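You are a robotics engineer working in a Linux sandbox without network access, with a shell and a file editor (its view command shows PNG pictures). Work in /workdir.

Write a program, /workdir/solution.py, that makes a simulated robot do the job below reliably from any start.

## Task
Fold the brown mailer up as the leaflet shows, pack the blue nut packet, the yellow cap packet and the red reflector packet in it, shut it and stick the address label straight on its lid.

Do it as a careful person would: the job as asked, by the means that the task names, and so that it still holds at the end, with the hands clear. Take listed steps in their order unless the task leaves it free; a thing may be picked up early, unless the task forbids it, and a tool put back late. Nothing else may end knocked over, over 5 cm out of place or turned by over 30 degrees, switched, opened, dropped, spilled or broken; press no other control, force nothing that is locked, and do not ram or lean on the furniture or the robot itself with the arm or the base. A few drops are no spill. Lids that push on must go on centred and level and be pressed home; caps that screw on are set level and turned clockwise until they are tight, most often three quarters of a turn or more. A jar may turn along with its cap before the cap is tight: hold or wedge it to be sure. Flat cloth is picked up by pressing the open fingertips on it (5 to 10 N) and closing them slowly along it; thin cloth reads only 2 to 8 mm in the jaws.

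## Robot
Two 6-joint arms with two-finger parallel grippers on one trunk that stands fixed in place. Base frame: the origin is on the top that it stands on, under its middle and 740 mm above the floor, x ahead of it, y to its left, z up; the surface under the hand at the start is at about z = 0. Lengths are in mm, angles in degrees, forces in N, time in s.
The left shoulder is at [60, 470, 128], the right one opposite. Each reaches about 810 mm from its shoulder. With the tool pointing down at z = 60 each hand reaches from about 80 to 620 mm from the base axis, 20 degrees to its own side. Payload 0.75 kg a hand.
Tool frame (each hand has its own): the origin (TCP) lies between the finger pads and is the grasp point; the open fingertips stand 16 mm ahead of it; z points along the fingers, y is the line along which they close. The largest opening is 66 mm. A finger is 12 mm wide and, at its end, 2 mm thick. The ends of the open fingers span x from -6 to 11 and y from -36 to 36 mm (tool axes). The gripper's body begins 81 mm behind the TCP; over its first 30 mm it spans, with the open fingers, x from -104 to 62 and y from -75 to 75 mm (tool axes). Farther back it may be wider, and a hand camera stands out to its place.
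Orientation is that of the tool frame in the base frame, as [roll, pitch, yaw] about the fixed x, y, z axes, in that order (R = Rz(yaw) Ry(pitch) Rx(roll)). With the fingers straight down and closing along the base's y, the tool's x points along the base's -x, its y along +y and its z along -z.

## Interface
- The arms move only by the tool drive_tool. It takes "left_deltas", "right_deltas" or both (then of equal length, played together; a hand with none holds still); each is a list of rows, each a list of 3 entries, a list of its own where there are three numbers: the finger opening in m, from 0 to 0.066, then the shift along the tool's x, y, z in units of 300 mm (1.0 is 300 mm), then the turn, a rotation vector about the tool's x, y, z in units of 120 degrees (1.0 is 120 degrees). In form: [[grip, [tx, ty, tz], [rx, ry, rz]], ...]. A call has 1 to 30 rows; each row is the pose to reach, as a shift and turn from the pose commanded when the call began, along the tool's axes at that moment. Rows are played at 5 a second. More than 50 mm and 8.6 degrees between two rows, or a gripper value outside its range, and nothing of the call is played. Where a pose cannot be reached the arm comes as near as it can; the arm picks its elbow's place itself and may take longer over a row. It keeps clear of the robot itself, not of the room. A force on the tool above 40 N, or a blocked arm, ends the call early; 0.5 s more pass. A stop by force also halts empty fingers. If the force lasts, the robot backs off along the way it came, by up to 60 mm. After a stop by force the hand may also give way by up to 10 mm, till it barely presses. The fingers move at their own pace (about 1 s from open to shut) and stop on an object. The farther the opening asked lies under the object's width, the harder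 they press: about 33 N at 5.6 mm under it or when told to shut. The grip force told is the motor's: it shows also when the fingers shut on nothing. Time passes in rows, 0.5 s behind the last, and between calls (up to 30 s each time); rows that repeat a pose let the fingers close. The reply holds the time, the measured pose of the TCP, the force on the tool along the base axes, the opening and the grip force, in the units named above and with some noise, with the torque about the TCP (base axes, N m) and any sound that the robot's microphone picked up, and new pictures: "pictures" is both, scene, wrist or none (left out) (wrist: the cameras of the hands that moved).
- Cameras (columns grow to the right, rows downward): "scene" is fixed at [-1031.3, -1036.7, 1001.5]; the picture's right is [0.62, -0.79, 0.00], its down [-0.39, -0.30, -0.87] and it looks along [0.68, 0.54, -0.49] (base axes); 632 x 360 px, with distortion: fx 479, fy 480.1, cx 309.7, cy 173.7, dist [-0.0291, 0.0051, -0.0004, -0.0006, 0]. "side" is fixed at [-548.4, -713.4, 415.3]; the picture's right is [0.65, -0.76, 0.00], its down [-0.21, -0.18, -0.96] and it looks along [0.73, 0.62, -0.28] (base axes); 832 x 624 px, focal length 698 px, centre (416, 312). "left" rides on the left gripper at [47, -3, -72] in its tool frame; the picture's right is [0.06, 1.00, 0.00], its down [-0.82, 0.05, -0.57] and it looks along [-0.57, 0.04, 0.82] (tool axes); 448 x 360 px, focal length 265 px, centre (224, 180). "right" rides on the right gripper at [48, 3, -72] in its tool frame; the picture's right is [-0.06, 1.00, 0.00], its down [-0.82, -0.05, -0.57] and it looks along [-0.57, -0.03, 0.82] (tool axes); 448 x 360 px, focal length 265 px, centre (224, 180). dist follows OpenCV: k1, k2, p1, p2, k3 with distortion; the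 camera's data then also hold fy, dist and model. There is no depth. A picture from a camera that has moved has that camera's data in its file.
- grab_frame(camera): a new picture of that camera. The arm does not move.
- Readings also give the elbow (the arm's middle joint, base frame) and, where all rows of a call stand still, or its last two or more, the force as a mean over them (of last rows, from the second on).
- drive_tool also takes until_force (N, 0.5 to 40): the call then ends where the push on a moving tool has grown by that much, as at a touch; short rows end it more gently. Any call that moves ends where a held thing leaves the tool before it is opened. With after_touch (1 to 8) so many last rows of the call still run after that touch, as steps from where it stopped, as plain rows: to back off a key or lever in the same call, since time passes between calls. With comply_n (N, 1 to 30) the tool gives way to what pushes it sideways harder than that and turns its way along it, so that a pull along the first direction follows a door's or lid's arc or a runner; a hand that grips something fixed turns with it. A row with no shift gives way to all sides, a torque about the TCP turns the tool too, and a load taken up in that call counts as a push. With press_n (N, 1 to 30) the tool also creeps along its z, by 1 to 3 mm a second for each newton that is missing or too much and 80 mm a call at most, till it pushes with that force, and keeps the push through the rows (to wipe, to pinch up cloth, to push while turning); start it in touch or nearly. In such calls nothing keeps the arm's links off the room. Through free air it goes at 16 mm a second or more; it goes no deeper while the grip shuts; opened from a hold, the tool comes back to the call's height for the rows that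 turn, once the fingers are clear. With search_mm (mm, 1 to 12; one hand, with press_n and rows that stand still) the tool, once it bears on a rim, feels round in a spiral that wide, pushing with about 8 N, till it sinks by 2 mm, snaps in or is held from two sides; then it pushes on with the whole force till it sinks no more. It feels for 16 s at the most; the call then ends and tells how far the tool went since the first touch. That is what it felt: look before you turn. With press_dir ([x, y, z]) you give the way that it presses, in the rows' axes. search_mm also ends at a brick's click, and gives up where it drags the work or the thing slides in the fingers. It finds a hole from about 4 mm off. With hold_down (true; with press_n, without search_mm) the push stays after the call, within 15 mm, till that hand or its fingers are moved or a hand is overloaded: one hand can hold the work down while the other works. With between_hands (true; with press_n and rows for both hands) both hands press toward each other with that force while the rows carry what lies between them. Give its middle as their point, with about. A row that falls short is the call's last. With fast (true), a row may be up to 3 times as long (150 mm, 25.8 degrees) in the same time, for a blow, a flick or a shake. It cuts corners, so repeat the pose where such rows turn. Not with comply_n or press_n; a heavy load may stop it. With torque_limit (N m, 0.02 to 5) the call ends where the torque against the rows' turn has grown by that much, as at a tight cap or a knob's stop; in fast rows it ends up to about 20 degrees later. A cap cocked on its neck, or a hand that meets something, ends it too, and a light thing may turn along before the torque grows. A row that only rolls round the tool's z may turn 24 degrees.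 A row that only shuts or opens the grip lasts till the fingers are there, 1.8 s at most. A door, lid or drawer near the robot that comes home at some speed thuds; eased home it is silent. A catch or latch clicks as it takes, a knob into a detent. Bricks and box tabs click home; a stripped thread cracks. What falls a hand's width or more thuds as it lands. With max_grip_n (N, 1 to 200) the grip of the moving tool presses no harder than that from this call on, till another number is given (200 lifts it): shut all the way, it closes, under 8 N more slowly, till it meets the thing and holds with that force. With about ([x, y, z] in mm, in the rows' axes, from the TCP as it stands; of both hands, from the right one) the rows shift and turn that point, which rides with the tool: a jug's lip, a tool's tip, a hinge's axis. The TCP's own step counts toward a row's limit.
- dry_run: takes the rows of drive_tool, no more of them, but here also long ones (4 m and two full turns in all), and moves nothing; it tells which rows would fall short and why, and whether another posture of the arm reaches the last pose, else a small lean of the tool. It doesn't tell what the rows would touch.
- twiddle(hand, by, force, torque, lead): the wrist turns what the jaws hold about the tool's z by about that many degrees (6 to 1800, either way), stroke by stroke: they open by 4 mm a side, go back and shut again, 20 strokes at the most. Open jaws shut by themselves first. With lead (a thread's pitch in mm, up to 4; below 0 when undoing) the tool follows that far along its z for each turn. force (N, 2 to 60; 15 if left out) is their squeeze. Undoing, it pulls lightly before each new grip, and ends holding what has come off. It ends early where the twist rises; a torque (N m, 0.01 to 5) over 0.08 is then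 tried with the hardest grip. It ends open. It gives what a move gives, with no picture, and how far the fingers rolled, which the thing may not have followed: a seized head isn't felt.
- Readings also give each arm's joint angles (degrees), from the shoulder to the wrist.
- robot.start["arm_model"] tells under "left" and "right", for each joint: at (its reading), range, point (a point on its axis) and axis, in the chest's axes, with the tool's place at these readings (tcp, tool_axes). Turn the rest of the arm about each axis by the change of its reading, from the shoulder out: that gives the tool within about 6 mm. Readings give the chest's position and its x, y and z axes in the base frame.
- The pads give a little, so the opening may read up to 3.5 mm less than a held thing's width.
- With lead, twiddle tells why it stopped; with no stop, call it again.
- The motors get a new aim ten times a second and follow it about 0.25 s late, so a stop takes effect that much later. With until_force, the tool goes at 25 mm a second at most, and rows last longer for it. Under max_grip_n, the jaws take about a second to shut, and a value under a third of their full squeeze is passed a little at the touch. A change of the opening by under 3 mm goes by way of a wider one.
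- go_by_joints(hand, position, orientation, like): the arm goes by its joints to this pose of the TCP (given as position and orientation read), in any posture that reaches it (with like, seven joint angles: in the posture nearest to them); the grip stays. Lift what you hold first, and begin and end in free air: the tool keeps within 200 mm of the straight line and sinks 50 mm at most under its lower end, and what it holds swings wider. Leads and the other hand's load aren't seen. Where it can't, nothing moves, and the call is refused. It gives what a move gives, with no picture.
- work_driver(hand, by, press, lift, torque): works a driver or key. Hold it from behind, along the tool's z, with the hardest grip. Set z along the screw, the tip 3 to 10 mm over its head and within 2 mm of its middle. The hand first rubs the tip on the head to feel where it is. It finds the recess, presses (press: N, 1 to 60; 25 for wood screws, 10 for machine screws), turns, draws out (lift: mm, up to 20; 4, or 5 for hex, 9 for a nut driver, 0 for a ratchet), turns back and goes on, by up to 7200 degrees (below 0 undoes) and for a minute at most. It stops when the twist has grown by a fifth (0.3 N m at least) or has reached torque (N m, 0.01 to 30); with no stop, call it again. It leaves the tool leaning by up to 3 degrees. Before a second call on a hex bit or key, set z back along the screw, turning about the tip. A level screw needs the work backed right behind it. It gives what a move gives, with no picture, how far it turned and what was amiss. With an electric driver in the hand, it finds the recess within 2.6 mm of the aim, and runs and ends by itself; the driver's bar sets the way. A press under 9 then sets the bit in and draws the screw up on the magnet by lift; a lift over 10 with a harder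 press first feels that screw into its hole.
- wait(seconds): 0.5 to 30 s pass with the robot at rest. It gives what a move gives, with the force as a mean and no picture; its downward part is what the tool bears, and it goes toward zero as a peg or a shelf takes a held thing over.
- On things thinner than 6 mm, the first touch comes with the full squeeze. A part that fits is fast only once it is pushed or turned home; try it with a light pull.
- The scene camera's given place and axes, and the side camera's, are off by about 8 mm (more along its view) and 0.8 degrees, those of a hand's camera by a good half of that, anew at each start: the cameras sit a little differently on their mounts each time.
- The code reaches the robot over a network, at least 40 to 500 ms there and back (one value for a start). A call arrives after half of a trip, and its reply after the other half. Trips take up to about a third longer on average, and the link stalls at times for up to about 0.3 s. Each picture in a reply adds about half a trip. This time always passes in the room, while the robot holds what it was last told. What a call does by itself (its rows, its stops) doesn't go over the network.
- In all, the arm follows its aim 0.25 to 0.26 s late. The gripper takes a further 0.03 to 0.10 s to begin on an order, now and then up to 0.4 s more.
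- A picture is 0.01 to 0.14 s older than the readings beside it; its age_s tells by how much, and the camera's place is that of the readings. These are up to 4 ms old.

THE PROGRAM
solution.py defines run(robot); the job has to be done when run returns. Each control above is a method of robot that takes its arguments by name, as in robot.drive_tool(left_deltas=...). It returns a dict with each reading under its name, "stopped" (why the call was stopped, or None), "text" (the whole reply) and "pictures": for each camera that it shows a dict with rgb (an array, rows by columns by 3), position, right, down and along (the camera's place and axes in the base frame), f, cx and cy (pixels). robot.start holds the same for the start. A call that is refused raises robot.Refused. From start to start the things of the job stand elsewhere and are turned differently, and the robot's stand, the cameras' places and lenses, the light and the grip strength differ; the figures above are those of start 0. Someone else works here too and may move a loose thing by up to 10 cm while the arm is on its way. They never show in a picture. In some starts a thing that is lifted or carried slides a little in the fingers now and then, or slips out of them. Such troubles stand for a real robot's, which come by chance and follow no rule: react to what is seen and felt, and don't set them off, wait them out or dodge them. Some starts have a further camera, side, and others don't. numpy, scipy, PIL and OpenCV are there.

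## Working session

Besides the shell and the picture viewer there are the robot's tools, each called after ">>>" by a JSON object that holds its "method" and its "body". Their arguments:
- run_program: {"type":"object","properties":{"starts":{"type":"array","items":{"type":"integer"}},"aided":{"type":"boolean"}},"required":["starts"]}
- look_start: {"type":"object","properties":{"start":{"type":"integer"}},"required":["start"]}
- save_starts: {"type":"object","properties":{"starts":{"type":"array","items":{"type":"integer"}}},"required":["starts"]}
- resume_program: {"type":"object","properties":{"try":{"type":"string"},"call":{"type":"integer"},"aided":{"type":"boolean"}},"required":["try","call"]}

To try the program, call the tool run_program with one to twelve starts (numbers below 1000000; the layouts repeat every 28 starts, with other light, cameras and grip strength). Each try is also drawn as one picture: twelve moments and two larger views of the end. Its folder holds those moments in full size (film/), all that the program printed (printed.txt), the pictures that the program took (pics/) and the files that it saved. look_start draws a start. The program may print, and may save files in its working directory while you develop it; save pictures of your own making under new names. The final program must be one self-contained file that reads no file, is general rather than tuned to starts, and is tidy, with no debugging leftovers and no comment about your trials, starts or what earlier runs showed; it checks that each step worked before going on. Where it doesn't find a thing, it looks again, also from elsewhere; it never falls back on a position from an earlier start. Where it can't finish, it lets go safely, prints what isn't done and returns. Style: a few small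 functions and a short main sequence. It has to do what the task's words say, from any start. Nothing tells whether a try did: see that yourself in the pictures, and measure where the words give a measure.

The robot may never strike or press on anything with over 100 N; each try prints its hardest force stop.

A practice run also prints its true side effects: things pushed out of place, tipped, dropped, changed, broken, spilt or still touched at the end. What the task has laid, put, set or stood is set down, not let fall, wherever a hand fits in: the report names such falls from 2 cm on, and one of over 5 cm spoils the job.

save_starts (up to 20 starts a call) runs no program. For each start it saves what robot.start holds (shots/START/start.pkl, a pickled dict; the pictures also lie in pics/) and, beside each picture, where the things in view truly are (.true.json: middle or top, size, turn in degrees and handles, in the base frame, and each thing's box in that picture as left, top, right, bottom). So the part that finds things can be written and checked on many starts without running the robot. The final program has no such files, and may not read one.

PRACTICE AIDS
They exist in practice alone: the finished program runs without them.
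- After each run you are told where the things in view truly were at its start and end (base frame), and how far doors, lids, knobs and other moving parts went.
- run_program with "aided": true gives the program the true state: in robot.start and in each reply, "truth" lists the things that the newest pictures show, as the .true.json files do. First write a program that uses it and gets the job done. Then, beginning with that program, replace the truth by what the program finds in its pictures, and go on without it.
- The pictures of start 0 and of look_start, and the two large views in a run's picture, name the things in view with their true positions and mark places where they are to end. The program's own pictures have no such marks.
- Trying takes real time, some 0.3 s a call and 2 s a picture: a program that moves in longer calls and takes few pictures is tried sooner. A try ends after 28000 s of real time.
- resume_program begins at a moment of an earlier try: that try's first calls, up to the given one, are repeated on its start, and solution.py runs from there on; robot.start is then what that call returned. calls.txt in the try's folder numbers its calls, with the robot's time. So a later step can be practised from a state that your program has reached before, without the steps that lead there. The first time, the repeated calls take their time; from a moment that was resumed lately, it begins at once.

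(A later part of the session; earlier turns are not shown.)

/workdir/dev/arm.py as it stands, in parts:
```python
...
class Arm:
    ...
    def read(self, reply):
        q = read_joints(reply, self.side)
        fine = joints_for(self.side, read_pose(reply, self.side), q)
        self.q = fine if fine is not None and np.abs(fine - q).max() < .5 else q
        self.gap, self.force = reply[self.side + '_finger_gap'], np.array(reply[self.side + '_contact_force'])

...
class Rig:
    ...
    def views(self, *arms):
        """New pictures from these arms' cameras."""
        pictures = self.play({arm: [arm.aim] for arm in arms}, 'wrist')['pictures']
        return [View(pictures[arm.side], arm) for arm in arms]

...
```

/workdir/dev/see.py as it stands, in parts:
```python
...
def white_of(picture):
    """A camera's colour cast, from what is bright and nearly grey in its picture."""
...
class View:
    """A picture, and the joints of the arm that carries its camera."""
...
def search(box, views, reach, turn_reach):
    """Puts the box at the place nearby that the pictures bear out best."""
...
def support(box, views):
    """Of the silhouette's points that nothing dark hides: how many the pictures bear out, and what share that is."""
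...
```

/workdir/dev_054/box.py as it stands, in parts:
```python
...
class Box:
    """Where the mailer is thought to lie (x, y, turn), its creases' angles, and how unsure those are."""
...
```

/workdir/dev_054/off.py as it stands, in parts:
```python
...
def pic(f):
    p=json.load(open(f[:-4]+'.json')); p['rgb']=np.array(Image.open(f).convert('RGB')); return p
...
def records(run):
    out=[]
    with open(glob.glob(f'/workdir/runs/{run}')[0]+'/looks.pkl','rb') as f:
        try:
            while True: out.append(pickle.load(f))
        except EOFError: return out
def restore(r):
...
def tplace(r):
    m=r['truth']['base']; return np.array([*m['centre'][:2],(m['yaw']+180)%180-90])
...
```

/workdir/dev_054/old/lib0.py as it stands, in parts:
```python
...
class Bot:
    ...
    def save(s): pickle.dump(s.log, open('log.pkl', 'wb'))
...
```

```bash
cd /workdir; cd runs; for s in 87 93 99 107; do echo "#### $s"; awk '/== right wall/{f=1} f' 055_start$s/log.txt | grep -E "stand_up|roll_over|grab_back|raise_side" | sed -E 's/:[0-9]*//g; s/<(side_wall|right_wall)//g; s/ t=[0-9]*//; s/ i[-0-9.]* tab[^ ]*//; s/ [LR][a-z]*ear=[-0-9]*//g' | grep -v "travel" | cut -c1-130 | head -$([ $s = 87 ] && echo 22 || echo 13) | tail -$([ $s = 87 ] && echo 22 || echo 7); done
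```

```text
#### 87
151 LOOK approach<pinch<grab_back lr ok 497/0.91 497/0.91 0.5s err=[0.1 0.1 0.1](-15)
152 pinch<grab_back box=[212 164 0]t0 L[72 75 46] e[0 -1 0] F[1 0 2] g=55.9 
153 pinch<grab_back box=[209 162 1]t0 L[75 75 45] e[-1 -2 0] F[-1 1 7] g=2.4 back=65
154 raise_side box=[210 202 0]t9 L[71 81 67] e[-3 0 0] F[-2 -1 1] g=1.9 back=67 Louter=2
156 raise_side box=[211 169 0]t9 L[72 80 67] e[-1 0 -0] F[0 1 -0] g=1.9 R[-13 -175 54] e[1 1 -4] F[0 1 -1] g=65.9 
157 raise_side box=[211 167 -1]t6 L[72 75 47] e[1 1 1] F[-2 1 1] g=1.9 R[-10 -162 72] e[1 -2 -5] F[-1 -2 -2] g=65.9 back=74 Rinner
158 raise_side box=[211 167 -1]t6 L[73 75 46] e[1 0 1] F[0 1 11] g=1.9 
159 raise_side box=[211 167 -1]t0 R[-13 -77 122] e[0 -2 -1] F[-1 -5 -1] g=65.9 back=68 Router=82
160 stand_up box=[212 166 0]t0 L[53 75 49] e[5 0 2] F[4 0 11] g=3.0 o81.6 t6.4 f85.1 b92.4 lid=0 Rwing=-5
161 stand_up box=[212 166 0]t0 L[54 74 49] e[-2 0 1] F[-7 6 16] g=2.4 o81.6 t6.4 f85.1 b91.8 Rwing=-3
162 stand_up box=[212 166 -1]t0 L[53 75 49] e[-3 0 1] F[-6 3 15] g=2.4 o81.6 t6.3 f85.1 b91.7 
163 roll_over box=[212 166 -1]t0 R[-14 -38 112] e[0 -1 1] F[-1 -5 1] g=65.9 o81.6 t37.5 f85.1 b91.1 lid=2
164 roll_over box=[212 166 -1]t0 R[-13 -62 91] e[0 0 2] F[2 3 1] g=0.0 o90.4 t40.6 f85.1 b91.1
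165 roll_over box=[212 166 -1]t0 R[-13 -93 79] e[0 0 -0] F[0 6 2] g=65.9 o90.4 t44.5 f85.1 b91.1 
166 roll_over box=[212 166 -1]t0 R[-13 -81 65] e[0 -1 1] F[1 5 2] g=52.4 o89.9 t55.6 f85.1 b91.2 
192 LOOK approach<pinch<grab_back lr ok 482/0.95 0.2s err=[-0.5 0.6 0.6] front=90(86)(90)(90) Rtop=46(70) Rinner=55(109)
193 pinch<grab_back box=[211 161 0]t0 L[53 75 49] e[-1 -2 1] F[-2 0 1] g=55.9 
194 pinch<grab_back box=[211 161 0]t0 L[54 75 48] e[0 -3 0] F[-1 0 0] g=1.9 
195 stand_up box=[211 162 1]t0 L[54 74 48] e[1 -1 0] F[5 -1 6] g=1.9 o89.9 t69.5 f85.8 b91.3 
196 stand_up box=[210 163 0]t1 L[55 75 48] e[-2 -1 0] F[-2 -1 6] g=1.9 o89.9 t69.5 f85.7 b91.2 
197 stand_up box=[210 163 0]t2 L[56 74 48] e[-3 -1 0] F[-4 1 9] g=1.9 o89.9 t69.5 f85.7 b90.8 
256 raise_side<left_wall box=[242 58 7]t12 R[-14 -98 32] e[1 0 -1] F[1 4 -0] g=8.4 
#### 93
153 raise_side box=[207 168 0]t4 L[78 72 46] e[0 -1 1] F[2 0 12] g=1.9 
154 raise_side box=[207 167 0]t0 R[-7 -75 120] e[1 0 -2] F[-2 -4 -1] g=66.0 back=68 Router=85
155 stand_up box=[208 168 2]t0 L[58 71 49] e[4 1 2] F[6 0 9] g=2.9 o84.6 t5.6 f85.3 b92.4 lid=0 Rwing=-6
156 stand_up box=[208 168 1]t0 L[58 71 49] e[-2 0 1] F[-6 6 19] g=2.4 o84.6 t5.6 f85.3 b92.2 
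157 stand_up box=[208 167 1]t0 L[58 72 49] e[-3 0 1] F[-6 6 18] g=2.4 o84.6 t5.6 f85.3 b92.1 
158 roll_over box=[208 167 1]t0 R[-10 -37 110] e[1 0 0] F[-2 -7 1] g=66.0 o84.6 t41.6 f85.3 b91.3 Rwing=-2
159 roll_over box=[208 167 1]t0 R[-10 -60 91] e[1 3 2] F[1 4 1] g=0.0 o90.4 t43.7 f85.3 b91.3
#### 99
142 raise_side box=[213 165 -1]t4 L[69 74 47] e[1 -1 1] F[2 -1 10] g=2.0 
143 raise_side box=[213 165 -1]t1 R[-16 -75 123] e[0 -1 -0] F[-1 -5 -1] g=65.9 back=70 Router=84
144 stand_up box=[214 165 1]t0 L[49 75 49] e[4 1 2] F[5 0 7] g=2.7 o83.6 t5.9 f83.1 b92.4 lid=0 Rwing=-6
145 stand_up box=[214 164 0]t0 L[50 75 49] e[-1 0 1] F[-5 4 15] g=2.3 o83.6 t5.8 f83.1 b92.2 
146 stand_up box=[214 164 0]t0 L[50 75 49] e[-2 0 1] F[-6 4 15] g=2.0 o83.6 t5.8 f83.1 b92.2 
147 roll_over box=[214 165 0]t0 R[-18 -36 113] e[0 1 3] F[-1 -6 0] g=65.9 o83.6 t38.0 f83.1 b91.3 Rwing=-2
148 roll_over box=[214 165 0]t0 R[-18 -59 92] e[0 3 3] F[1 4 2] g=0.0 o90.4 t42.3 f83.1 b91.3
#### 107
237 raise_side box=[204 166 -1]t6 L[76 75 45] e[-1 -1 -0] F[0 2 13] g=2.1 
238 raise_side box=[205 166 -1]t1 R[-7 -75 123] e[2 -1 -0] F[-2 -4 -1] g=65.9 back=69 Router=85
239 stand_up box=[206 166 0]t0 L[55 75 48] e[4 1 1] F[4 0 9] g=3.4 o85.6 t-1.0 f81.9 b92.4 lid=0 Rwing=-6
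240 stand_up box=[206 166 0]t0 L[57 74 48] e[-1 0 0] F[-6 4 15] g=2.5 o85.7 t-1.0 f81.9 b92.1 
241 stand_up box=[206 166 0]t0 L[57 74 48] e[-2 0 0] F[-6 5 15] g=2.5 o85.8 t-1.0 f81.9 b91.9 Rwing=-4
242 roll_over box=[206 166 0]t0 R[-8 -37 113] e[3 -1 2] F[-2 -6 1] g=65.9 o85.8 t-1.0 f81.9 b91.2 lid=2 Rwing=-2
243 roll_over box=[206 166 0]t0 R[-10 -60 92] e[1 2 2] F[2 4 2] g=0.0 o90.4 t-1.0 f81.9 b91.2
```

```bash
cd /workdir/runs; cat 055_start89/log.txt | cut -c1-200; echo; awk '/== front wall/{f=1} /== back wall/{f=0} f' 055_start85/log.txt | grep -E "lever|STOP|LOOK" | sed -E 's/:[0-9]*//g; s/<front_wall//g; s/ t=[0-9]*//' | cut -c1-150 | tail -22; echo; awk '/== front wall/{f=1} /== back wall/{f=0} f' 055_start107/log.txt | grep -E "LOOK|^[0-9]+ drag" | sed -E 's/:[0-9]*//g; s/<front_wall//g; s/ t=[0-9]*//' | cut -c1-170 | head -16
```

```text
2 travel:823<watch<survey t=6 box=[56 176 -7]t0 L[149 124 266] e[-1 2 3] F[1 -2 3] g=66.0 
3 watch:865<survey t=7 box=[56 176 -7]t0 L[149 124 266] e[-1 2 3] F[1 0 0] g=66.0 
4 travel:823<watch<survey t=11 box=[56 176 -7]t0 R[166 -236 267] e[-2 1 3] F[1 0 -1] g=66.0 
5 watch:865<survey t=12 box=[56 176 -7]t0 R[166 -235 267] e[-2 2 3] F[0 2 1] g=66.0 

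99 lever<prise box=[107 210 0]t0 L[-90 45 1] e[-6 0 0] F[-5 1 21] g=53.5 front=10
100 lever<prise box=[110 210 0]t0 L[-88 46 8] e[-2 0 -0] F[-4 -4 10] g=52.8 front=24
101 lever<prise box=[111 210 0]t0 L[-89 45 5] e[-1 0 0] F[-2 2 5] g=52.1 front=19
102 lever<prise box=[112 210 0]t0 L[-90 46 53] e[1 0 -0] F[0 0 -2] g=66.0 front=14
103 LOOK prise lr ok 442/1.00 0.2s err=[-2.8 0.5 0.2] 
105 LOOK approach<prise lr ok 392/1.00 0.2s err=[-2.9 1.1 0.3] 
106 lever<prise box=[112 210 0]t0 L[-89 45 7] e[0 0 -0] F[0 0 1] g=66.0 
107 lever<prise box=[112 210 0]t0 L[-89 46 1] e[0 0 -1] F[0 1 17] g=66.0 
108 bear<lever<prise box=[112 210 0]t0 L[-89 46 1] e[0 0 -1] F[0 -1 19] g=66.0 
109 bear<lever<prise box=[112 210 0]t0 L[-89 46 0] e[0 0 -1] F[-1 1 22] g=66.0 
110 lever<prise box=[112 210 0]t0 L[-86 46 0] e[2 0 -1] F[0 -2 24] g=59.3 
111 lever<prise box=[112 210 0]t0 L[-85 46 7] e[2 1 -1] F[0 -5 11] g=58.6 front=27
112 bear<lever<prise box=[112 210 0]t0 L[-85 46 7] e[2 1 -1] F[-2 -4 21] g=58.6 
113 lever<prise box=[112 210 0]t0 L[-83 46 13] e[2 1 -1] F[-3 0 19] g=57.4 front=40
114 bear<lever<prise box=[112 210 0]t0 L[-83 46 13] e[2 1 -1] F[-2 -1 21] g=57.4 
115 lever<prise box=[112 210 0]t0 L[-79 47 18] e[2 1 -2] F[-3 3 26] g=56.2 front=53
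116 bear<lever<prise box=[112 210 0]t0 L[-80 47 19] e[2 1 -2] F[-5 1 19] g=55.7 
117 lever<prise box=[112 210 0]t0 L[-80 47 19] e[1 1 -2] F[-5 1 22] g=54.7 front=56
118 lever<prise box=[112 210 0]t0 L[-86 47 12] e[0 1 -1] F[-1 -2 9] g=52.8 front=37
119 lever<prise box=[114 211 0]t0 L[-89 45 60] e[1 1 -1] F[1 0 -2] g=66.0 front=28
120 LOOK prise lr ok 390/1.00 0.2s err=[-2.7 0.7 -0.4] 
132 LOOK inspect lr ok 492/0.92 491/0.92 0.9s err=[-2.1 1.0 0.3] Lfrontear=-14(-9) Rfrontear=-14(-9)

41 drag box=[74 226 -11]t0 L[52 61 3] e[0 3 -0] F[2 -6 15] g=0.0 R[169 -60 2] e[-13 4 -1] F[-6 -7 14] g=0.0 
45 LOOK drag lr ok 272/0.98 0.2s err=[3.5 -0.7 0.8] 
56 drag box=[74 222 -9]t0 L[53 62 3] e[0 2 -0] F[5 2 10] g=0.0 R[167 -62 2] e[-11 3 -1] F[-6 -9 13] g=0.0 
60 LOOK drag lr ok 257/0.99 0.2s err=[3.6 -0.6 0.4] 
67 drag box=[76 220 -7]t0 L[54 61 3] e[1 1 -0] F[7 1 13] g=0.0 R[164 -66 2] e[-10 3 -1] F[-6 -9 13] g=0.0 
71 LOOK drag lr ok 254/1.00 0.1s err=[3.4 -0.3 0.6] 
81 drag box=[82 222 -6]t0 L[47 50 3] e[-2 -6 0] F[2 0 3] g=0.0 R[160 -72 2] e[-7 3 -1] F[-6 -7 13] g=0.0 
85 LOOK drag lr ok 250/0.99 0.2s err=[3.8 -0.3 0.8] 
92 drag box=[81 219 -3]t0 L[54 60 3] e[2 3 -0] F[5 12 17] g=0.0 R[159 -79 2] e[-5 1 -1] F[-6 -10 16] g=0.0 
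96 LOOK drag lr ok 243/0.99 0.2s err=[3.4 -0.6 0.6] 
100 LOOK inspect lr ok 480/0.95 0.2s err=[3.5 -0.3 0.5] 
110 drag box=[81 215 -2]t0 L[52 61 3] e[0 1 -0] F[1 13 16] g=0.0 R[157 -78 2] e[-6 1 -1] F[-7 -10 14] g=0.0 
114 LOOK drag lr ok 249/0.99 0.2s err=[4.1 -0.9 0.7] 
116 LOOK approach<prise lr ok 280/0.99 0.2s err=[3.4 -0.7 0.6] 
128 LOOK prise lr ok 289/0.92 289/0.92 0.3s err=[3.9 -0.0 0.6] 
130 LOOK approach<prise lr ok 275/0.99 0.2s err=[3.5 0.0 0.6] 
```

```bash
cd /workdir/runs; for s in 055_start91 055_start107 054_start70 054_start72 055_start103 055_start93; do echo "#### $s"; awk '/== right wall/{f=1} f' $s/log.txt | grep -E "stand_up|roll_over|raise_side|close_roll" | sed -E 's/:[0-9]*//g; s/<(side_wall|right_wall)//g; s/ t=[0-9]*//; s/ tab[^ ]*//; s/ [LR][a-z]*ear=[-0-9]*//g; s/ L\[[^g]*g=[0-9.]*//; s/ F\[[^]]*\]//' | grep -v "travel" | cut -c1-150 | head -12 | awk 'NR==2||NR==3||NR==5||NR==6||NR==9||NR==10' ; done; grep -H -m1 "^cal" 055_start{91,107,103,93}/log.txt | cut -c1-170
```

```text
#### 055_start91
149 raise_side box=[208 165 -1]t9 R[-9 -175 57] e[1 -1 -1] g=65.9 
150 raise_side box=[207 163 -3]t6 R[-4 -157 77] e[0 0 -0] g=65.9 back=74 Rinner=7 Router=25
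152 raise_side box=[208 163 -2]t1 R[-9 -74 122] e[1 -1 -1] g=65.9 back=68 Router=84
153 stand_up box=[209 162 -1]t0 o85.4 t-0.5 i5.3 f85.0 b92.4 lid=0 Rwing=-6
156 roll_over box=[209 162 -2]t0 R[-11 -34 112] e[1 0 1] g=65.9 o85.9 t-0.5 i11.6 f85.0 b90.6
157 roll_over box=[209 162 -2]t0 R[-11 -58 91] e[0 1 2] g=0.0 o90.0 t-0.5 i10.5 f85.0 b90.6
#### 055_start107
235 raise_side box=[207 169 0]t9 R[-11 -176 57] e[2 0 -0] g=65.9 
236 raise_side box=[204 166 -1]t6 R[-6 -159 76] e[1 -1 -1] g=65.9 back=74 Rinner=7 Router=26
238 raise_side box=[205 166 -1]t1 R[-7 -75 123] e[2 -1 -0] g=65.9 back=69 Router=85
239 stand_up box=[206 166 0]t0 o85.6 t-1.0 i5.4 f81.9 b92.4 lid=0 Rwing=-6
242 roll_over box=[206 166 0]t0 R[-8 -37 113] e[3 -1 2] g=65.9 o85.8 t-1.0 i13.6 f81.9 b91.2 lid=2 Rwing=-2
243 roll_over box=[206 166 0]t0 R[-10 -60 92] e[1 2 2] g=0.0 o90.4 t-1.0 i11.2 f81.9 b91.2
#### 054_start70
171 raise_side box=[212 167 0]t9 R[-13 -173 57] e[2 -1 -1] g=66.0 Louter=2
172 raise_side box=[212 164 -1]t4 R[-11 -155 78] e[1 0 1] g=66.0 back=74 Rinner=7 Router=28
174 raise_side box=[212 164 -1]t1 R[-13 -71 125] e[1 0 2] g=66.0 back=70 Router=84
175 stand_up box=[212 165 1]t0 o85.5 t-1.2 i5.3 f85.6 b92.4 lid=0 Rwing=-6
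178 roll_over box=[211 166 0]t0 R[-13 -59 92] e[1 2 3] g=0.0 o90.4 t-1.2 i15.4 f85.6 b91.4 
179 roll_over box=[211 165 0]t0 R[-14 -88 81] e[0 2 2] g=66.0 o90.4 t-1.2 i14.2 f85.6 b91.4 
#### 054_start72
171 raise_side box=[209 165 0]t9 R[-12 -174 56] e[2 0 -2] g=66.0 
172 raise_side box=[208 164 -1]t6 R[-8 -159 76] e[1 -2 -1] g=66.0 back=75 Rinner=7 Router=24
174 raise_side box=[208 163 0]t1 R[-12 -73 123] e[0 -1 1] g=66.0 back=68 Router=85
175 stand_up box=[209 163 0]t0 o85.8 t-0.6 i5.3 f86.6 b92.4 lid=0 Rwing=-6
178 roll_over box=[209 163 0]t0 R[-12 -59 91] e[1 1 2] g=0.0 o90.4 t-0.6 i12.3 f86.6 b91.3
179 roll_over box=[209 163 0]t0 R[-12 -91 79] e[1 1 -0] g=66.0 o90.4 t-0.6 i11.0 f86.6 b91.3 
#### 055_start103
193 raise_side box=[209 172 0]t9 R[-14 -179 56] e[1 -1 -2] g=66.0 
194 raise_side box=[209 169 -1]t4 R[-11 -161 76] e[1 -1 -1] g=66.0 back=72 Rinner=7 Router=26 Rtop=8
196 raise_side box=[209 169 0]t1 R[-14 -77 123] e[0 -1 0] g=66.0 back=68 Router=84
197 stand_up box=[210 169 1]t0 o83.9 t6.0 i5.3 f82.9 b92.5 lid=0 Rwing=-6
200 roll_over box=[210 168 0]t0 R[-14 -36 113] e[1 2 2] g=66.0 o83.9 t39.4 i15.8 f82.9 b91.5 Rwing=-3
201 roll_over box=[211 168 0]t0 R[-16 -61 93] e[0 2 3] g=0.0 o90.4 t40.1 i13.9 f82.9 b91.4
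#### 055_start93
151 raise_side box=[206 171 1]t9 R[-9 -180 55] e[1 -2 -3] g=66.0 
152 raise_side box=[207 168 0]t4 R[-7 -160 75] e[1 0 -2] g=66.0 back=73 Rinner=7 Router=26 Rtop=8
154 raise_side box=[207 167 0]t0 R[-7 -75 120] e[1 0 -2] g=66.0 back=68 Router=85
155 stand_up box=[208 168 2]t0 o84.6 t5.6 i4.8 f85.3 b92.4 lid=0 Rwing=-6
158 roll_over box=[208 167 1]t0 R[-10 -37 110] e[1 0 0] g=66.0 o84.6 t41.6 i13.4 f85.3 b91.3 Rwing=-2
159 roll_over box=[208 167 1]t0 R[-10 -60 91] e[1 3 2] g=0.0 o90.4 t43.7 i10.7 f85.3 b91.3
055_start91/log.txt:cal [0.0 -0.0 -0.0 2.1 0.7 -2.0] [0.6 -0.6 -0.8 0.0 -0.0] [0.4 -0.0 -0.2 -0.6 -1.6 0.4] [-1.3 0.5 -0.2 0.0 0.1] [3.1 0.4 0.3]
055_start107/log.txt:cal [-0.8 -0.1 -0.1 3.7 0.3 -1.1] [0.6 -2.7 -0.8 0.2 -0.1] [1.3 0.3 -0.3 -5.5 0.4 -4.2] [-1.4 2.8 -0.8 -0.2 0.1] [3.5 -0.7 -0.1]
055_start103/log.txt:cal [1.2 -0.4 0.1 -5.1 0.4 -2.8] [2.3 1.8 -1.1 -0.2 -0.0] [-0.4 0.1 0.3 -0.1 1.1 -2.9] [-1.8 -1.7 -0.1 -0.1 -0.4] [0.1 -3.4 -0.4]
055_start93/log.txt:cal [0.3 0.2 -0.3 -1.7 -0.8 2.2] [0.2 -0.4 -0.3 -0.0 -0.4] [-0.1 0.2 -0.0 -1.7 1.0 2.5] [-0.1 0.3 -0.5 -0.0 0.0] [4.3 -1.5 -0.7]
```

```bash
cd /workdir; sed -n '/^def search/,/^def support/p' dev/see.py; sed -n '/^def white_of/,/^def fit/p' dev/see.py | head -120; ls runs/055_start89/pics; cat dev/off.py | cut -c1-200
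```

```text
def search(box, views, reach, turn_reach):
    """Puts the box at the place nearby that the pictures bear out best."""
    tried = []
    for box.place[:] in likely_places(box, views, reach, turn_reach):
        fit(knobs_of(box.place, (15, 15, 8)), lambda r: card_edges(box, views, r), (16, 10, 6, 3))
        hits, share = support(box, views)
        tried.append((hits * share, share, *box.place))
    _, share, *box.place[:] = max(tried)
    return share


def support(box, views):
def white_of(picture):
    """A camera's colour cast, from what is bright and nearly grey in its picture."""
    colour = picture['rgb'].reshape(-1, 3) + 4.
    light = colour.mean(1)
    tint = colour / light[:, None]
    grey = (light > .5 * np.percentile(light, 95)) & (colour.max(1) < 250) & (np.ptp(tint, axis=1) < .25)
    return np.median(tint[grey], 0) if grey.sum() > 500 else np.ones(3)


class View:
    """A picture, and the joints of the arm that carries its camera."""

    def __init__(self, picture, arm=None):
        rgb, self.f, self.centre = picture['rgb'], picture['f'], np.array([picture['cx'], picture['cy']]) - .5
        if picture.get('dist') is not None:
            lens, plain = (np.array([[self.f, 0, self.centre[0]], [0, fy, self.centre[1]], [0, 0, 1]])
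                           for fy in (picture.get('fy', self.f), self.f))
            rgb = cv2.undistort(np.ascontiguousarray(rgb), lens, np.array(picture['dist'], float), None, plain)
        self.arm, self.given, self.size = arm, camera_pose(picture), np.array(rgb.shape[1::-1])
        self.q, self.gap = (arm.q, arm.gap) if arm else (None, None)
        white = (arm.white if arm else white_of(picture)).astype(np.float32)
        self.colour = (cv2.GaussianBlur(rgb.astype(np.float32), (0, 0), .7) + 4) / white
        self.warm = np.log(self.colour[..., 0] / self.colour[..., 2])
        self.light = self.colour.mean(2) / np.percentile(self.colour.mean(2), 95)
        brown = (self.warm > np.maximum(.48 - .6 * self.light, .22)) & (self.light > .12)
        self.card = np.where(brown, 1, np.where(self.light > .42, -1, 0)).astype(np.float32)
        self.open = self.unhidden() if arm else np.ones_like(self.card)
        self.card *= self.open

    def unhidden(self):
        """The mask of what the hand's own fingers leave to be seen."""
        mask = np.ones(self.card.shape, np.float32)
        finger = FINGER + (0, self.gap / 2, 0)
        for points in (finger, finger * (1, -1, 1)):
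            cv2.fillConvexPoly(mask, cv2.convexHull(self.project(apply(inv(self.arm.camera), points)).astype(np.int32)), 0)
        return mask

    @property
    def pose(self):
        return self.arm.true(self.q) @ self.arm.camera if self.arm else self.given

    def project(self, points):
        """Pixels of points given in the camera's frame."""
        return points[..., :2] / np.maximum(points[..., 2:], 1.) * self.f + self.centre

    def pixels(self, points):
        return self.project(apply(inv(self.pose), points))

    def on_level(self, pixels, z):
        """The points at height z that these pixels show."""
        T, xy = self.pose, (np.asarray(pixels, float) - self.centre) / self.f
        rays = np.c_[xy, np.ones(len(xy))] @ T[:3, :3].T
        return T[:3, 3] + rays * (z - T[2, 3]) / np.minimum(rays[:, 2:], -1e-3)


def sample(image, pixels, outside=np.nan):
    p = pixels.reshape(-1, pixels.shape[-2], 2).astype(np.float32)
    return cv2.remap(image, p[..., 0], p[..., 1], cv2.INTER_LINEAR, borderMode=cv2.BORDER_CONSTANT,
                     borderValue=outside).reshape(pixels.shape[:-1])


def across(directions):
    return directions[:, ::-1] * (-1, 1) / np.maximum(np.linalg.norm(directions, axis=1, keepdims=True), 1e-9)


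def find_falls(image, light, pixels, normals, reach, least):
    """How far along each normal the image falls by least or more, toward something that is not dark; else NaN."""
    if not len(pixels):
        return np.zeros(0)
    along = np.arange(-reach - 3, reach + 3.1, .5)
    line = pixels[:, None] + normals[:, None] * along[:, None]
    values = sample(image, line)
    real = (values[:, :-12] - values[:, 12:] > least) & (sample(light, line)[:, 12:] > .33)
    steep = np.nan_to_num(np.where(real, values[:, 4:-8] - values[:, 8:-4], 0))
    best = (steep * (1 - .5 * (along[6:-6] / reach) ** 2)).argmax(1).clip(1, steep.shape[1] - 2)
    a, b, c = (steep[np.arange(len(best)), best + k] for k in (-1, 0, 1))
    found = along[6:-6][best] + (.25 * (a - c) / np.minimum(a - 2 * b + c, -1e-6)).clip(-.5, .5)
    return np.where(b > least / 3, found, np.nan)


def fit(knobs, observe, reaches):
000_left.json
000_left.png
000_right.json
000_right.png
000_scene.json
000_scene.png
000_side.json
000_side.png
001_scene.json
001_scene.png
008_left.json
008_left.png
"""offline helpers"""
import pickle,json,time,sys,glob,os
from PIL import Image
for f in('geo','box','see','arm','hands'): exec(open(f'/workdir/dev/{f}.py').read())
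np.set_printoptions(precision=2,suppress=True,linewidth=170)
def pic(f):
    p=json.load(open(f[:-4]+'.json')); p['rgb']=np.array(Image.open(f).convert('RGB')); return p
def draw(views,box,out='/workdir/pics/m.png',cols=4,scale=1.,reach=2):
    ims=[]
    for v in views:
        im=cv2.resize(np.clip(v.colour-4,0,255).astype(np.uint8),None,fx=scale,fy=scale,interpolation=cv2.INTER_CUBIC)
        _,px,n=outline(v,box); hit=~np.isnan(find_falls(v.warm,v.light,px,n,reach,.22))
        for p,h in zip(px,hit): cv2.circle(im,tuple(np.round((p+.5)*scale-.5).astype(int)),1,(0,255,0) if h else (255,0,0),-1)
        ims.append(im)
    h,w=max(i.shape[0] for i in ims),max(i.shape[1] for i in ims); cols=min(cols,len(ims))
    W=np.zeros((h*((len(ims)+cols-1)//cols),w*cols,3),np.uint8)
    for k,i in enumerate(ims): W[k//cols*h:k//cols*h+i.shape[0],k%cols*w:k%cols*w+i.shape[1]]=i
    Image.fromarray(W).save(out)
def records(run):
    out=[]
    with open(glob.glob(f'/workdir/runs/{run}')[0]+'/looks.pkl','rb') as f:
        try:
            while True: out.append(pickle.load(f))
        except EOFError: return out
def restore(r):
    arms={}
    for h,(o,s,m,w,*st) in r['cal'].items():
        a=arms[h]=Arm.__new__(Arm); a.side,a.offsets,a.seat,a.mount,a.white=h,o.copy(),s.copy(),m,w; a.stand=st[0].copy() if st else np.zeros(6)
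    views=[]
    for p,h,q,g,n in r['views']:
        a=arms[h]; a.q,a.gap=q,g; views.append(View({**p,'rgb':cv2.imdecode(p['rgb'],1)},a))
    box=Box()
    if r['prior']: box.__dict__.update(pickle.loads(pickle.dumps(r['prior'])))
    return arms,views,box
def tplace(r):
    m=r['truth']['base']; return np.array([*m['centre'][:2],(m['yaw']+180)%180-90])
def tangles(r): return {k:t['now'] for k,t in r['truth'].items() if 'now' in t}
```

```bash
cd /workdir; sed -n '/^def likely_places/,/^def search/p' dev/see.py; sed -n '/^def support/,/^def track/p' dev/see.py; grep -n "^HAND\|^JOINT_\|^UPPER\|^SHOULDER" dev/geo.py; cat > /tmp/a.py <<'P'
exec(open('/workdir/dev/off.py').read())
r=records('055_start89')[0]; arms,views,box=restore(r)
sc=View(pic('/workdir/runs/055_start89/pics/001_scene.png'))
box.place[:]=150,100,0; print(search(box,[sc],250,180),box.place,tplace(r)); 
b2=Box(); b2.place[:]=150,100,0; print(search(b2,views,250,180),b2.place)
b2.place[:]=tplace(r); print(support(b2,[sc]),support(b2,views), white_of(pic('/workdir/runs/055_start89/pics/001_scene.png')), arms['left'].white, arms['right'].white)
ims=[]
for v in (sc,views[0]):
    im=np.clip(v.colour-4,0,255).astype(np.uint8); ims+= [im[:360,:560], np.dstack([((v.card+1)*127).astype(np.uint8)]*3)[:360,:560]]
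W=np.vstack([np.hstack([ims[0],ims[2]]),np.hstack([ims[1],ims[3]])]); Image.fromarray(W).save('/workdir/pics/m.png')
P
python3 /tmp/a.py
```

```text
def likely_places(box, views, reach, turn_reach):
    """The places nearby at which the box covers the most card and the least background, the best first."""
    rim = apply(inv(box.pose), folded(box))
    middles = np.array([rim[RIM_PANEL == number].mean(0) for number in range(len(PANELS))])
    body = (.75 * rim + .25 * middles[RIM_PANEL])[::13]
    shifts = np.mgrid[-reach:reach:35j, -reach:reach:35j].reshape(2, -1).T + box.place[:2]
    turns = box.place[2] + np.linspace(-turn_reach, turn_reach, 45)
    scores = np.zeros((len(turns), len(shifts)))
    for view in views:
        card = cv2.GaussianBlur(np.minimum(view.card, .4), (0, 0), 2)
        for row, yaw in zip(scores, turns):
            row += sample(card, view.pixels(apply(turn('z', yaw), body) + np.c_[shifts, 0 * shifts[:, 0]][:, None]), 0).mean(1)
    best = scores.max(1)
    peaks = [i for i in np.argsort(-best) if best[i] == best[max(i - 2, 0):i + 3].max()]
    return [np.r_[shifts[scores[i].argmax()], turns[i]] for i in peaks[:6]]


def search(box, views, reach, turn_reach):
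def support(box, views):
    """Of the silhouette's points that nothing dark hides: how many the pictures bear out, and what share that is."""
    hits = shown = 0
    for view in views:
        _, pixels, normals = outline(view, box)
        if len(pixels):
            hit = ~np.isnan(find_falls(view.warm, view.light, pixels, normals, 2, .22))
            clear = sample(np.abs(view.card), pixels[:, None] + normals[:, None] * np.array([[-3], [3]]), 0).min(1) > .9
            hits, shown = hits + hit.sum(), shown + (hit | clear).sum()
    return hits, hits / max(shown, 1)


def track(box, views):
70:SHOULDER = {'left': (60, 470, 127.9), 'right': (60, -470, 127.9)}
71:UPPER_ARM, ELBOW_OFFSET, FOREARM, HAND = 300., 59.55, 300., 199.75
72:JOINT_LOW = np.array([-175, -104, 2, -175, -105, -175])
73:JOINT_HIGH = np.array([175, 70, 178, 175, 126, 175])
0.5927051671732523 [  43.7   159.21 -186.9 ] [ 56. 176.  -7.]
0.5609756097560976 [ 47.16 147.04 -11.07]
(np.int64(189), np.float64(0.4701492537313433)) (np.int64(41), np.float64(0.20603015075376885)) [1.03 1.   0.97] [1.02 1.01 0.97] [1.02 1.01 0.97]
```

View /workdir/pics/m.png

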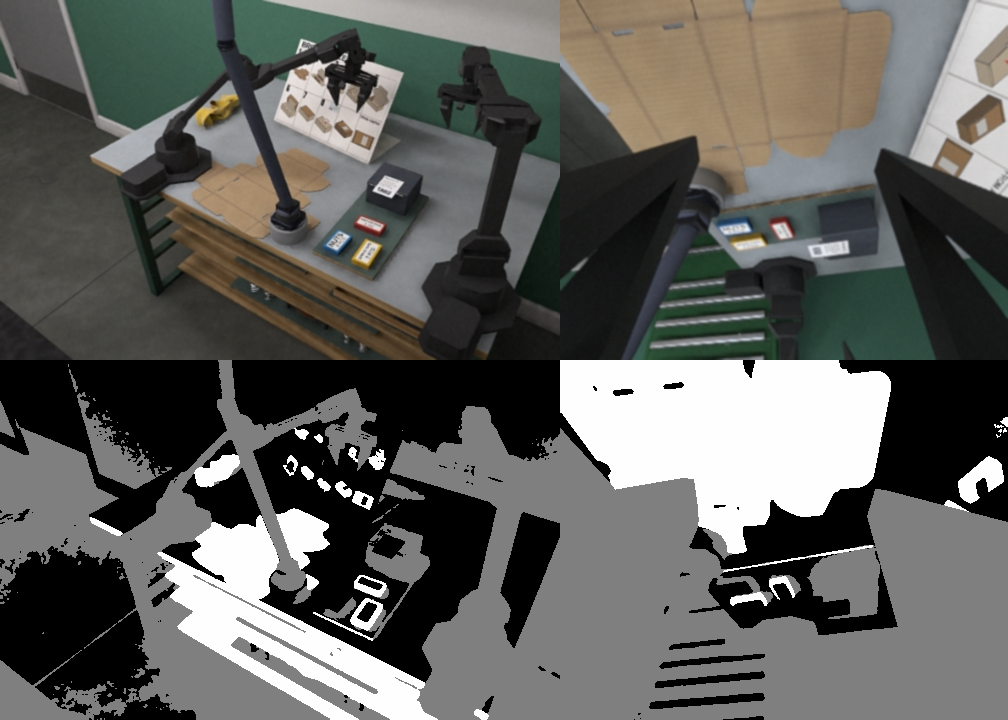

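```bash
cd /workdir; sed -n '/^def fit/,/^def likely_places/p' dev/see.py | grep -v '^$'; sed -n '/^def track/,$p' dev/see.py | grep -v '^$'
```

```text
def fit(knobs, observe, reaches):
    """Turns the knobs (holder, key, spread) till the model's edges lie on those in the pictures.
    observe(reach) looks for edges within that many pixels and gives a function for their distances from the model.
    Returns how unsure each knob remains."""
    def distances(values):
        for (holder, key, _), value in zip(knobs, values):
            holder[key] = value
        return misfit()
    prior, spread = np.array([(holder[key], sigma) for holder, key, sigma in knobs]).T
    x = prior.copy()
    for reach in reaches:
        misfit = observe(reach)
        r, step = distances(x), np.zeros(len(x))
        J = np.array([distances(x + nudge) - r for nudge in np.eye(len(x)) * .01]).T / .01
        for scale in np.array([1, .5, .3, .2, .2]) * reach:
            weighted = J.T / (1 + ((r + J @ step) / scale) ** 2) / (2 + reach / 2) ** 2
            H = weighted @ J + np.diag(spread ** -2.)
            step = -np.linalg.solve(H, weighted @ r + (x - prior) / spread ** 2)
        x += step
        distances(x)
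    return np.sqrt(np.diag(np.linalg.inv(H)))
def rim_points():
    """Points along both faces' edges of every panel: the panel's number, the point, and the edge's direction."""
    rows = []
    for number, (*_, outline) in enumerate(PANELS.values()):
        for a, b in zip(np.array(outline, float), np.roll(outline, -1, 0)):
            shares = np.linspace(0, 1, int(np.linalg.norm(b - a) / 4) + 2)[:-1]
            rows += [(number, *(a + (b - a) * t), z, *unit(b - a), 0, t > 0) for t in shares for z in (0, CARD)]
    rows = np.array(rows)
    return rows[:, 0].astype(int), rows[:, 1:4], rows[:, 4:7], rows[:, 7] > 0
RIM_PANEL, RIM, RIM_ALONG, RIM_STRAIGHT = rim_points()
def folded(box, points=RIM):
    frames = box.pose @ np.array(list(panel_frames(box.angles).values()))
    return np.einsum('nij,nj->ni', frames[RIM_PANEL, :3, :3], points) + frames[RIM_PANEL, :3, 3]
def silhouette(view, rim, scale):
    """The mask that the mailer covers in a view, from its rim points."""
    seen = apply(inv(view.pose), rim)
    pixels = (((view.project(seen) + .5) * scale - .5) * 8).clip(-1e5, 1e5).astype(np.int32)
    mask = np.zeros((view.size[::-1] * scale).astype(int), np.uint8)
    for number in range(len(PANELS)):
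        points = pixels[(RIM_PANEL == number) & (seen[:, 2] > 20)]
        if len(points) > 2:
            cv2.fillConvexPoly(mask, cv2.convexHull(points), 1, shift=3)
    return mask
def outline(view, box):
    """The rim points that lie on the mailer's silhouette in a view, their pixels and their outward normals."""
    rim = folded(box)
    mask, pixels = silhouette(view, rim, 3), view.pixels(rim)
    normals = across(view.pixels(folded(box, RIM + RIM_ALONG)) - pixels)
    covered = sample(mask, (pixels[:, None] + normals[:, None] * np.array([-4, -.8, .8, 4])[:, None]) * 3 + 1, 1)
    outward = covered[:, 1].astype(int) - covered[:, 2]
    inside = ((pixels > 5) & (pixels < view.size - 6)).all(1) & (apply(inv(view.pose), rim)[:, 2] > 20)
    inside &= sample(view.open, pixels, 0) > .5
    index = np.flatnonzero(RIM_STRAIGHT & inside & (outward != 0) & (np.where(outward > 0, covered[:, 3], covered[:, 0]) == 0))
    return index, pixels[index], normals[index] * outward[index, None]
def card_edges(box, views, reach):
    matches = []
    for view in views:
        index, pixels, normals = outline(view, box)
        found = find_falls(view.warm, view.light, pixels, normals, reach, .22)
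        ok = ~np.isnan(found)
        matches.append((view, index[ok], normals[ok], ((pixels * normals).sum(1) + found)[ok]))
    def misfit():
        rim = folded(box)
        return np.concatenate([(view.pixels(rim[index]) * normals).sum(1) - at for view, index, normals, at in matches])
    return misfit
def finger_rim(gap):
    """Points on the fingers' edges that the hand's camera sees against the room, and their directions (tool frame)."""
    edges = (((5.8, 0, 16.4), (-4.8, 0, 0)), ((9.1, 2.3, 13.4), (9.3, 2.9, -32)), ((-2.9, .3, 12.3), (-16.6, 4.6, -46)))
    rows = np.array([(np.add(start, (0, gap / 2, 0)) + t * np.array(way), way) for start, way in edges for t in np.linspace(0, 1, 12)])
    rows = np.concatenate([rows, rows * (1, -1, 1)])
    return rows[:, 0], rows[:, 1]
def finger_edges(views, reach):
    matches = []
    for view in views:
        points, ways = finger_rim(view.gap)
        middles = np.sign(points[:, 1:2]) * (0, view.gap / 2 + 4, 0)
        pixels, ahead, middles = (view.project(apply(inv(view.arm.camera), p)) for p in (points, points + ways * .01, middles))
        normals = across(ahead - pixels)
        normals *= np.sign(((pixels - middles) * normals).sum(1, keepdims=True))
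        found = find_falls(-view.light, view.light, pixels, normals, reach, .15)
        ok = ~np.isnan(found)
        matches.append((view, points[ok], normals[ok], ((pixels * normals).sum(1) + found)[ok]))
    return lambda: np.concatenate([(view.project(apply(inv(view.arm.camera), points)) * normals).sum(1) - at
                                   for view, points, normals, at in matches])
def knobs_of(values, spreads):
    return [(values, i, spread) for i, spread in enumerate(spreads)]
def calibrate(arms, box, views):
    """Finds the arms' stands, their joints' offsets and their cameras' seats from pictures of the fingers and of the flat blank."""
    def observe(reach):
        card, fingers = card_edges(box, views, reach), finger_edges(views, 3)
        return lambda: np.r_[card(), fingers() * (2 + reach / 2) / 3]
    seats = [knob for arm in arms for knob in knobs_of(arm.seat, (4, 4, 7, .5, .5, .5))]
    joints = [knob for arm in arms
              for knob in knobs_of(arm.offsets, (.7, .6, .5, 2.5, 2, 2.5)) + knobs_of(arm.stand, (4.5, 2, 1.5, .4, .45))]
    fit(seats, lambda reach: finger_edges(views, reach), (30, 15, 6, 3))
    for arm in arms:
        arm.seat[3:] = 0
    fit(seats + joints + knobs_of(box.place, (20, 20, 2)), observe, (40, 30, 20, 12, 6, 3, 3))
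def likely_places(box, views, reach, turn_reach):
def track(box, views):
    """Fits the mailer's place and its bent creases to the pictures. Gives their support for it."""
    bent = [(box.angles, name, spread) for name, spread in box.unsure.items()]
    unsure = fit(knobs_of(box.place, (8, 8, 3)) + bent, lambda reach: card_edges(box, views, reach), (20, 12, 7, 4, 3))
    box.unsure.update(zip(box.unsure, np.maximum(unsure[3:], 3)))
    return support(box, views)
def scan(box, views, name):
    """Gives a crease that angle at which the mailer covers the most card and the least background."""
    expected, scores = box.angles[name], {}
    for box.angles[name] in [expected, *range(0, 111, 6)]:
        rim = folded(box)
        cover = sum((silhouette(view, rim, 1) * view.card).sum() for view in views)
        scores[box.angles[name]] = cover - 8 * abs(box.angles[name] - expected)
    box.angles[name] = float(max(scores, key=scores.get))
def sight(box, views, name):
    """Gives a crease that angle at which its flap's rim lies on the strongest edges. For an ear, seen against more card."""
    own = (RIM_PANEL == list(PANELS).index(name)) & RIM_STRAIGHT & (np.abs(RIM[:, 1]) > 107)
    angles = np.arange(-20, 111, 3.)
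    scores, frames = 0 * angles, [box.frame(name, **{name: angle}) for angle in angles]
    for view in views:
        shade = np.where(view.open > .5, np.log(view.light), np.nan)
        for i, F in enumerate(frames):
            pixels, ahead = (view.pixels(apply(F, points)) for points in (RIM[own], RIM[own] + RIM_ALONG[own]))
            line = sample(shade, pixels[:, None] + across(ahead - pixels)[:, None] * np.arange(-3, 3.1)[:, None])
            scores[i] += np.nan_to_num(np.abs(line[:, 2:] - line[:, :-2]).max(1)).clip(0, .2).mean()
    best = angles[scores.argmax()]
    if scores.max() > 1.15 * scores[np.abs(angles - best) > 12].max():
        box.expect(3, **{name: best})
def recognise(box, views):
    """Updates the mailer from pictures, doubting more of what was expected the less they bear it out."""
    lately, best = [name for name, spread in box.unsure.items() if spread > 5], (0, 0, box)
    for enough, doubted, lost in ((.93, (), False), (.8, lately, False), (.8, box.unsure, False), (.7, box.unsure, True)):
        guess = copy.deepcopy(box)
        if lost:
            search(guess, views, 140, 44)
        for name in doubted:
            scan(guess, views, name)
        hits, share = track(guess, views)
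        if hits > 40 and hits * share ** 2 > 1.06 * best[0]:
            best = hits * share ** 2, share, guess
        if best[1] >= enough:
            vars(box).update(vars(best[2]))
            for name in lately:
                if name.endswith('ear') and box.angles[name.split('_')[0] + '_outer'] < 25:
                    sight(box, views, name)
            return True
    return False
class Slab:
    """A packet or the label: its size, its hue (None for white), and its top's middle, turn and dip within a frame."""
    def __init__(self, name, size, hue=None):
        self.name, self.size, self.hue = name, np.array(size, float), hue
        self.frame, self.place = np.eye(4), np.zeros(5)
    @property
    def pose(self):
        return self.frame @ shift(*self.place[:3]) @ turn('z', self.place[3]) @ turn('y', self.place[4])
    @property
    def corners(self):
        return np.array([(x, y, z) for x in (-.5, .5) for y in (-.5, .5) for z in (0, -1)]) * self.size
    def put(self, pose):
        self.frame, self.place[:] = np.eye(4), (*pose[:3, 3], np.degrees(np.arctan2(pose[1, 0], pose[0, 0])), 0)
    def likeness(self, view):
        """For each pixel, from 0 to 1, how much it has this thing's colour."""
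        hue, saturation, _ = cv2.split(cv2.cvtColor(view.colour / 255, cv2.COLOR_RGB2HSV))
        if self.hue is None:
            return cv2.morphologyEx(view.light.clip(0, 1) * (1.3 - saturation / .27).clip(0, 1), cv2.MORPH_CLOSE, np.ones((5, 5)))
        middle, spread, vivid = self.hue
        return ((2 - np.abs((hue - middle + 180) % 360 - 180) / spread).clip(0, 1) * ((saturation - vivid) / .25 + .5).clip(0, 1)
                * (view.light / .1 - 1).clip(0, 1))
    def edges(self, view):
        """Points on its silhouette (its own frame), their pixels and their outward normals."""
        ring = self.corners[cv2.convexHull(view.pixels(apply(self.pose, self.corners)).astype(np.float32), returnPoints=False)[:, 0]]
        rows = np.array([(a + (b - a) * t, (b - a) / 100) for a, b in zip(ring, np.roll(ring, -1, 0))
                         for t in np.linspace(0, 1, int(np.linalg.norm(b - a) / 4) + 2)[1:-1]]).reshape(-1, 2, 3)
        pixels, ahead = (view.pixels(apply(self.pose, points)) for points in (rows[:, 0], rows.sum(1)))
        shown = (sample(view.open, pixels, 0) > .5) & ((pixels > 5) & (pixels < view.size - 6)).all(1)
        return rows[shown, 0], pixels[shown], -across(ahead - pixels)[shown]
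def follow(thing, view, spreads=(8, 8, 6, 8, .01), reaches=(14, 9, 5, 3)):
    """Fits a slab to its edges in a picture. Tells whether the picture bears it out."""
    def observe(reach):
        points, pixels, normals = thing.edges(view)
        found = find_falls(likeness, view.open, pixels, normals, reach, .25)
        ok = ~np.isnan(found)
        at = ((pixels * normals).sum(1) + found)[ok]
        observe.hits = ok
        return lambda: (view.pixels(apply(thing.pose, points[ok])) * normals[ok]).sum(1) - at
    likeness, before = thing.likeness(view), thing.place.copy()
    if len(thing.edges(view)[0]) > 20:
        fit(knobs_of(thing.place, spreads), observe, reaches)
        observe(2)
        if observe.hits.sum() > max(20, .6 * len(observe.hits)):
            return True
    thing.place[:] = before
    return False
def spot(thing, view, level):
    """Seeks a slab whose top lies about at this level, all over a picture. Tells whether it is there."""
    ground = np.dstack([*np.mgrid[-80:400:2., -420:200:2.], np.full((240, 310), level - thing.size[2] / 3)])
    plan_view = sample(thing.likeness(view) * view.open, view.pixels(ground), 0)
    patch, best = np.dstack([*np.mgrid[-58:59:2., -58:59:2.], np.zeros((59, 59))]), []
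    for yaw in range(-60, 120, 9):
        outside = (np.abs(apply(turn('z', -yaw), patch)) - thing.size / 2)[..., :2].max(2)
        own = (outside < -1) if thing.hue is None else (outside > -5) & (outside < 3)
        other = (outside > 2) & (outside < 8) if thing.hue is None else (outside > 7) & (outside < 12) | (outside < -9)
        score = cv2.filter2D(plan_view, -1, own / own.sum() - other / other.sum())
        best.append((score.max(), *ground.reshape(-1, 3)[score.argmax(), :2], yaw))
    score, x, y, yaw = max(best)
    thing.put(shift(x, y, level) @ turn('z', yaw))
    return score > .15 and follow(thing, view)
```

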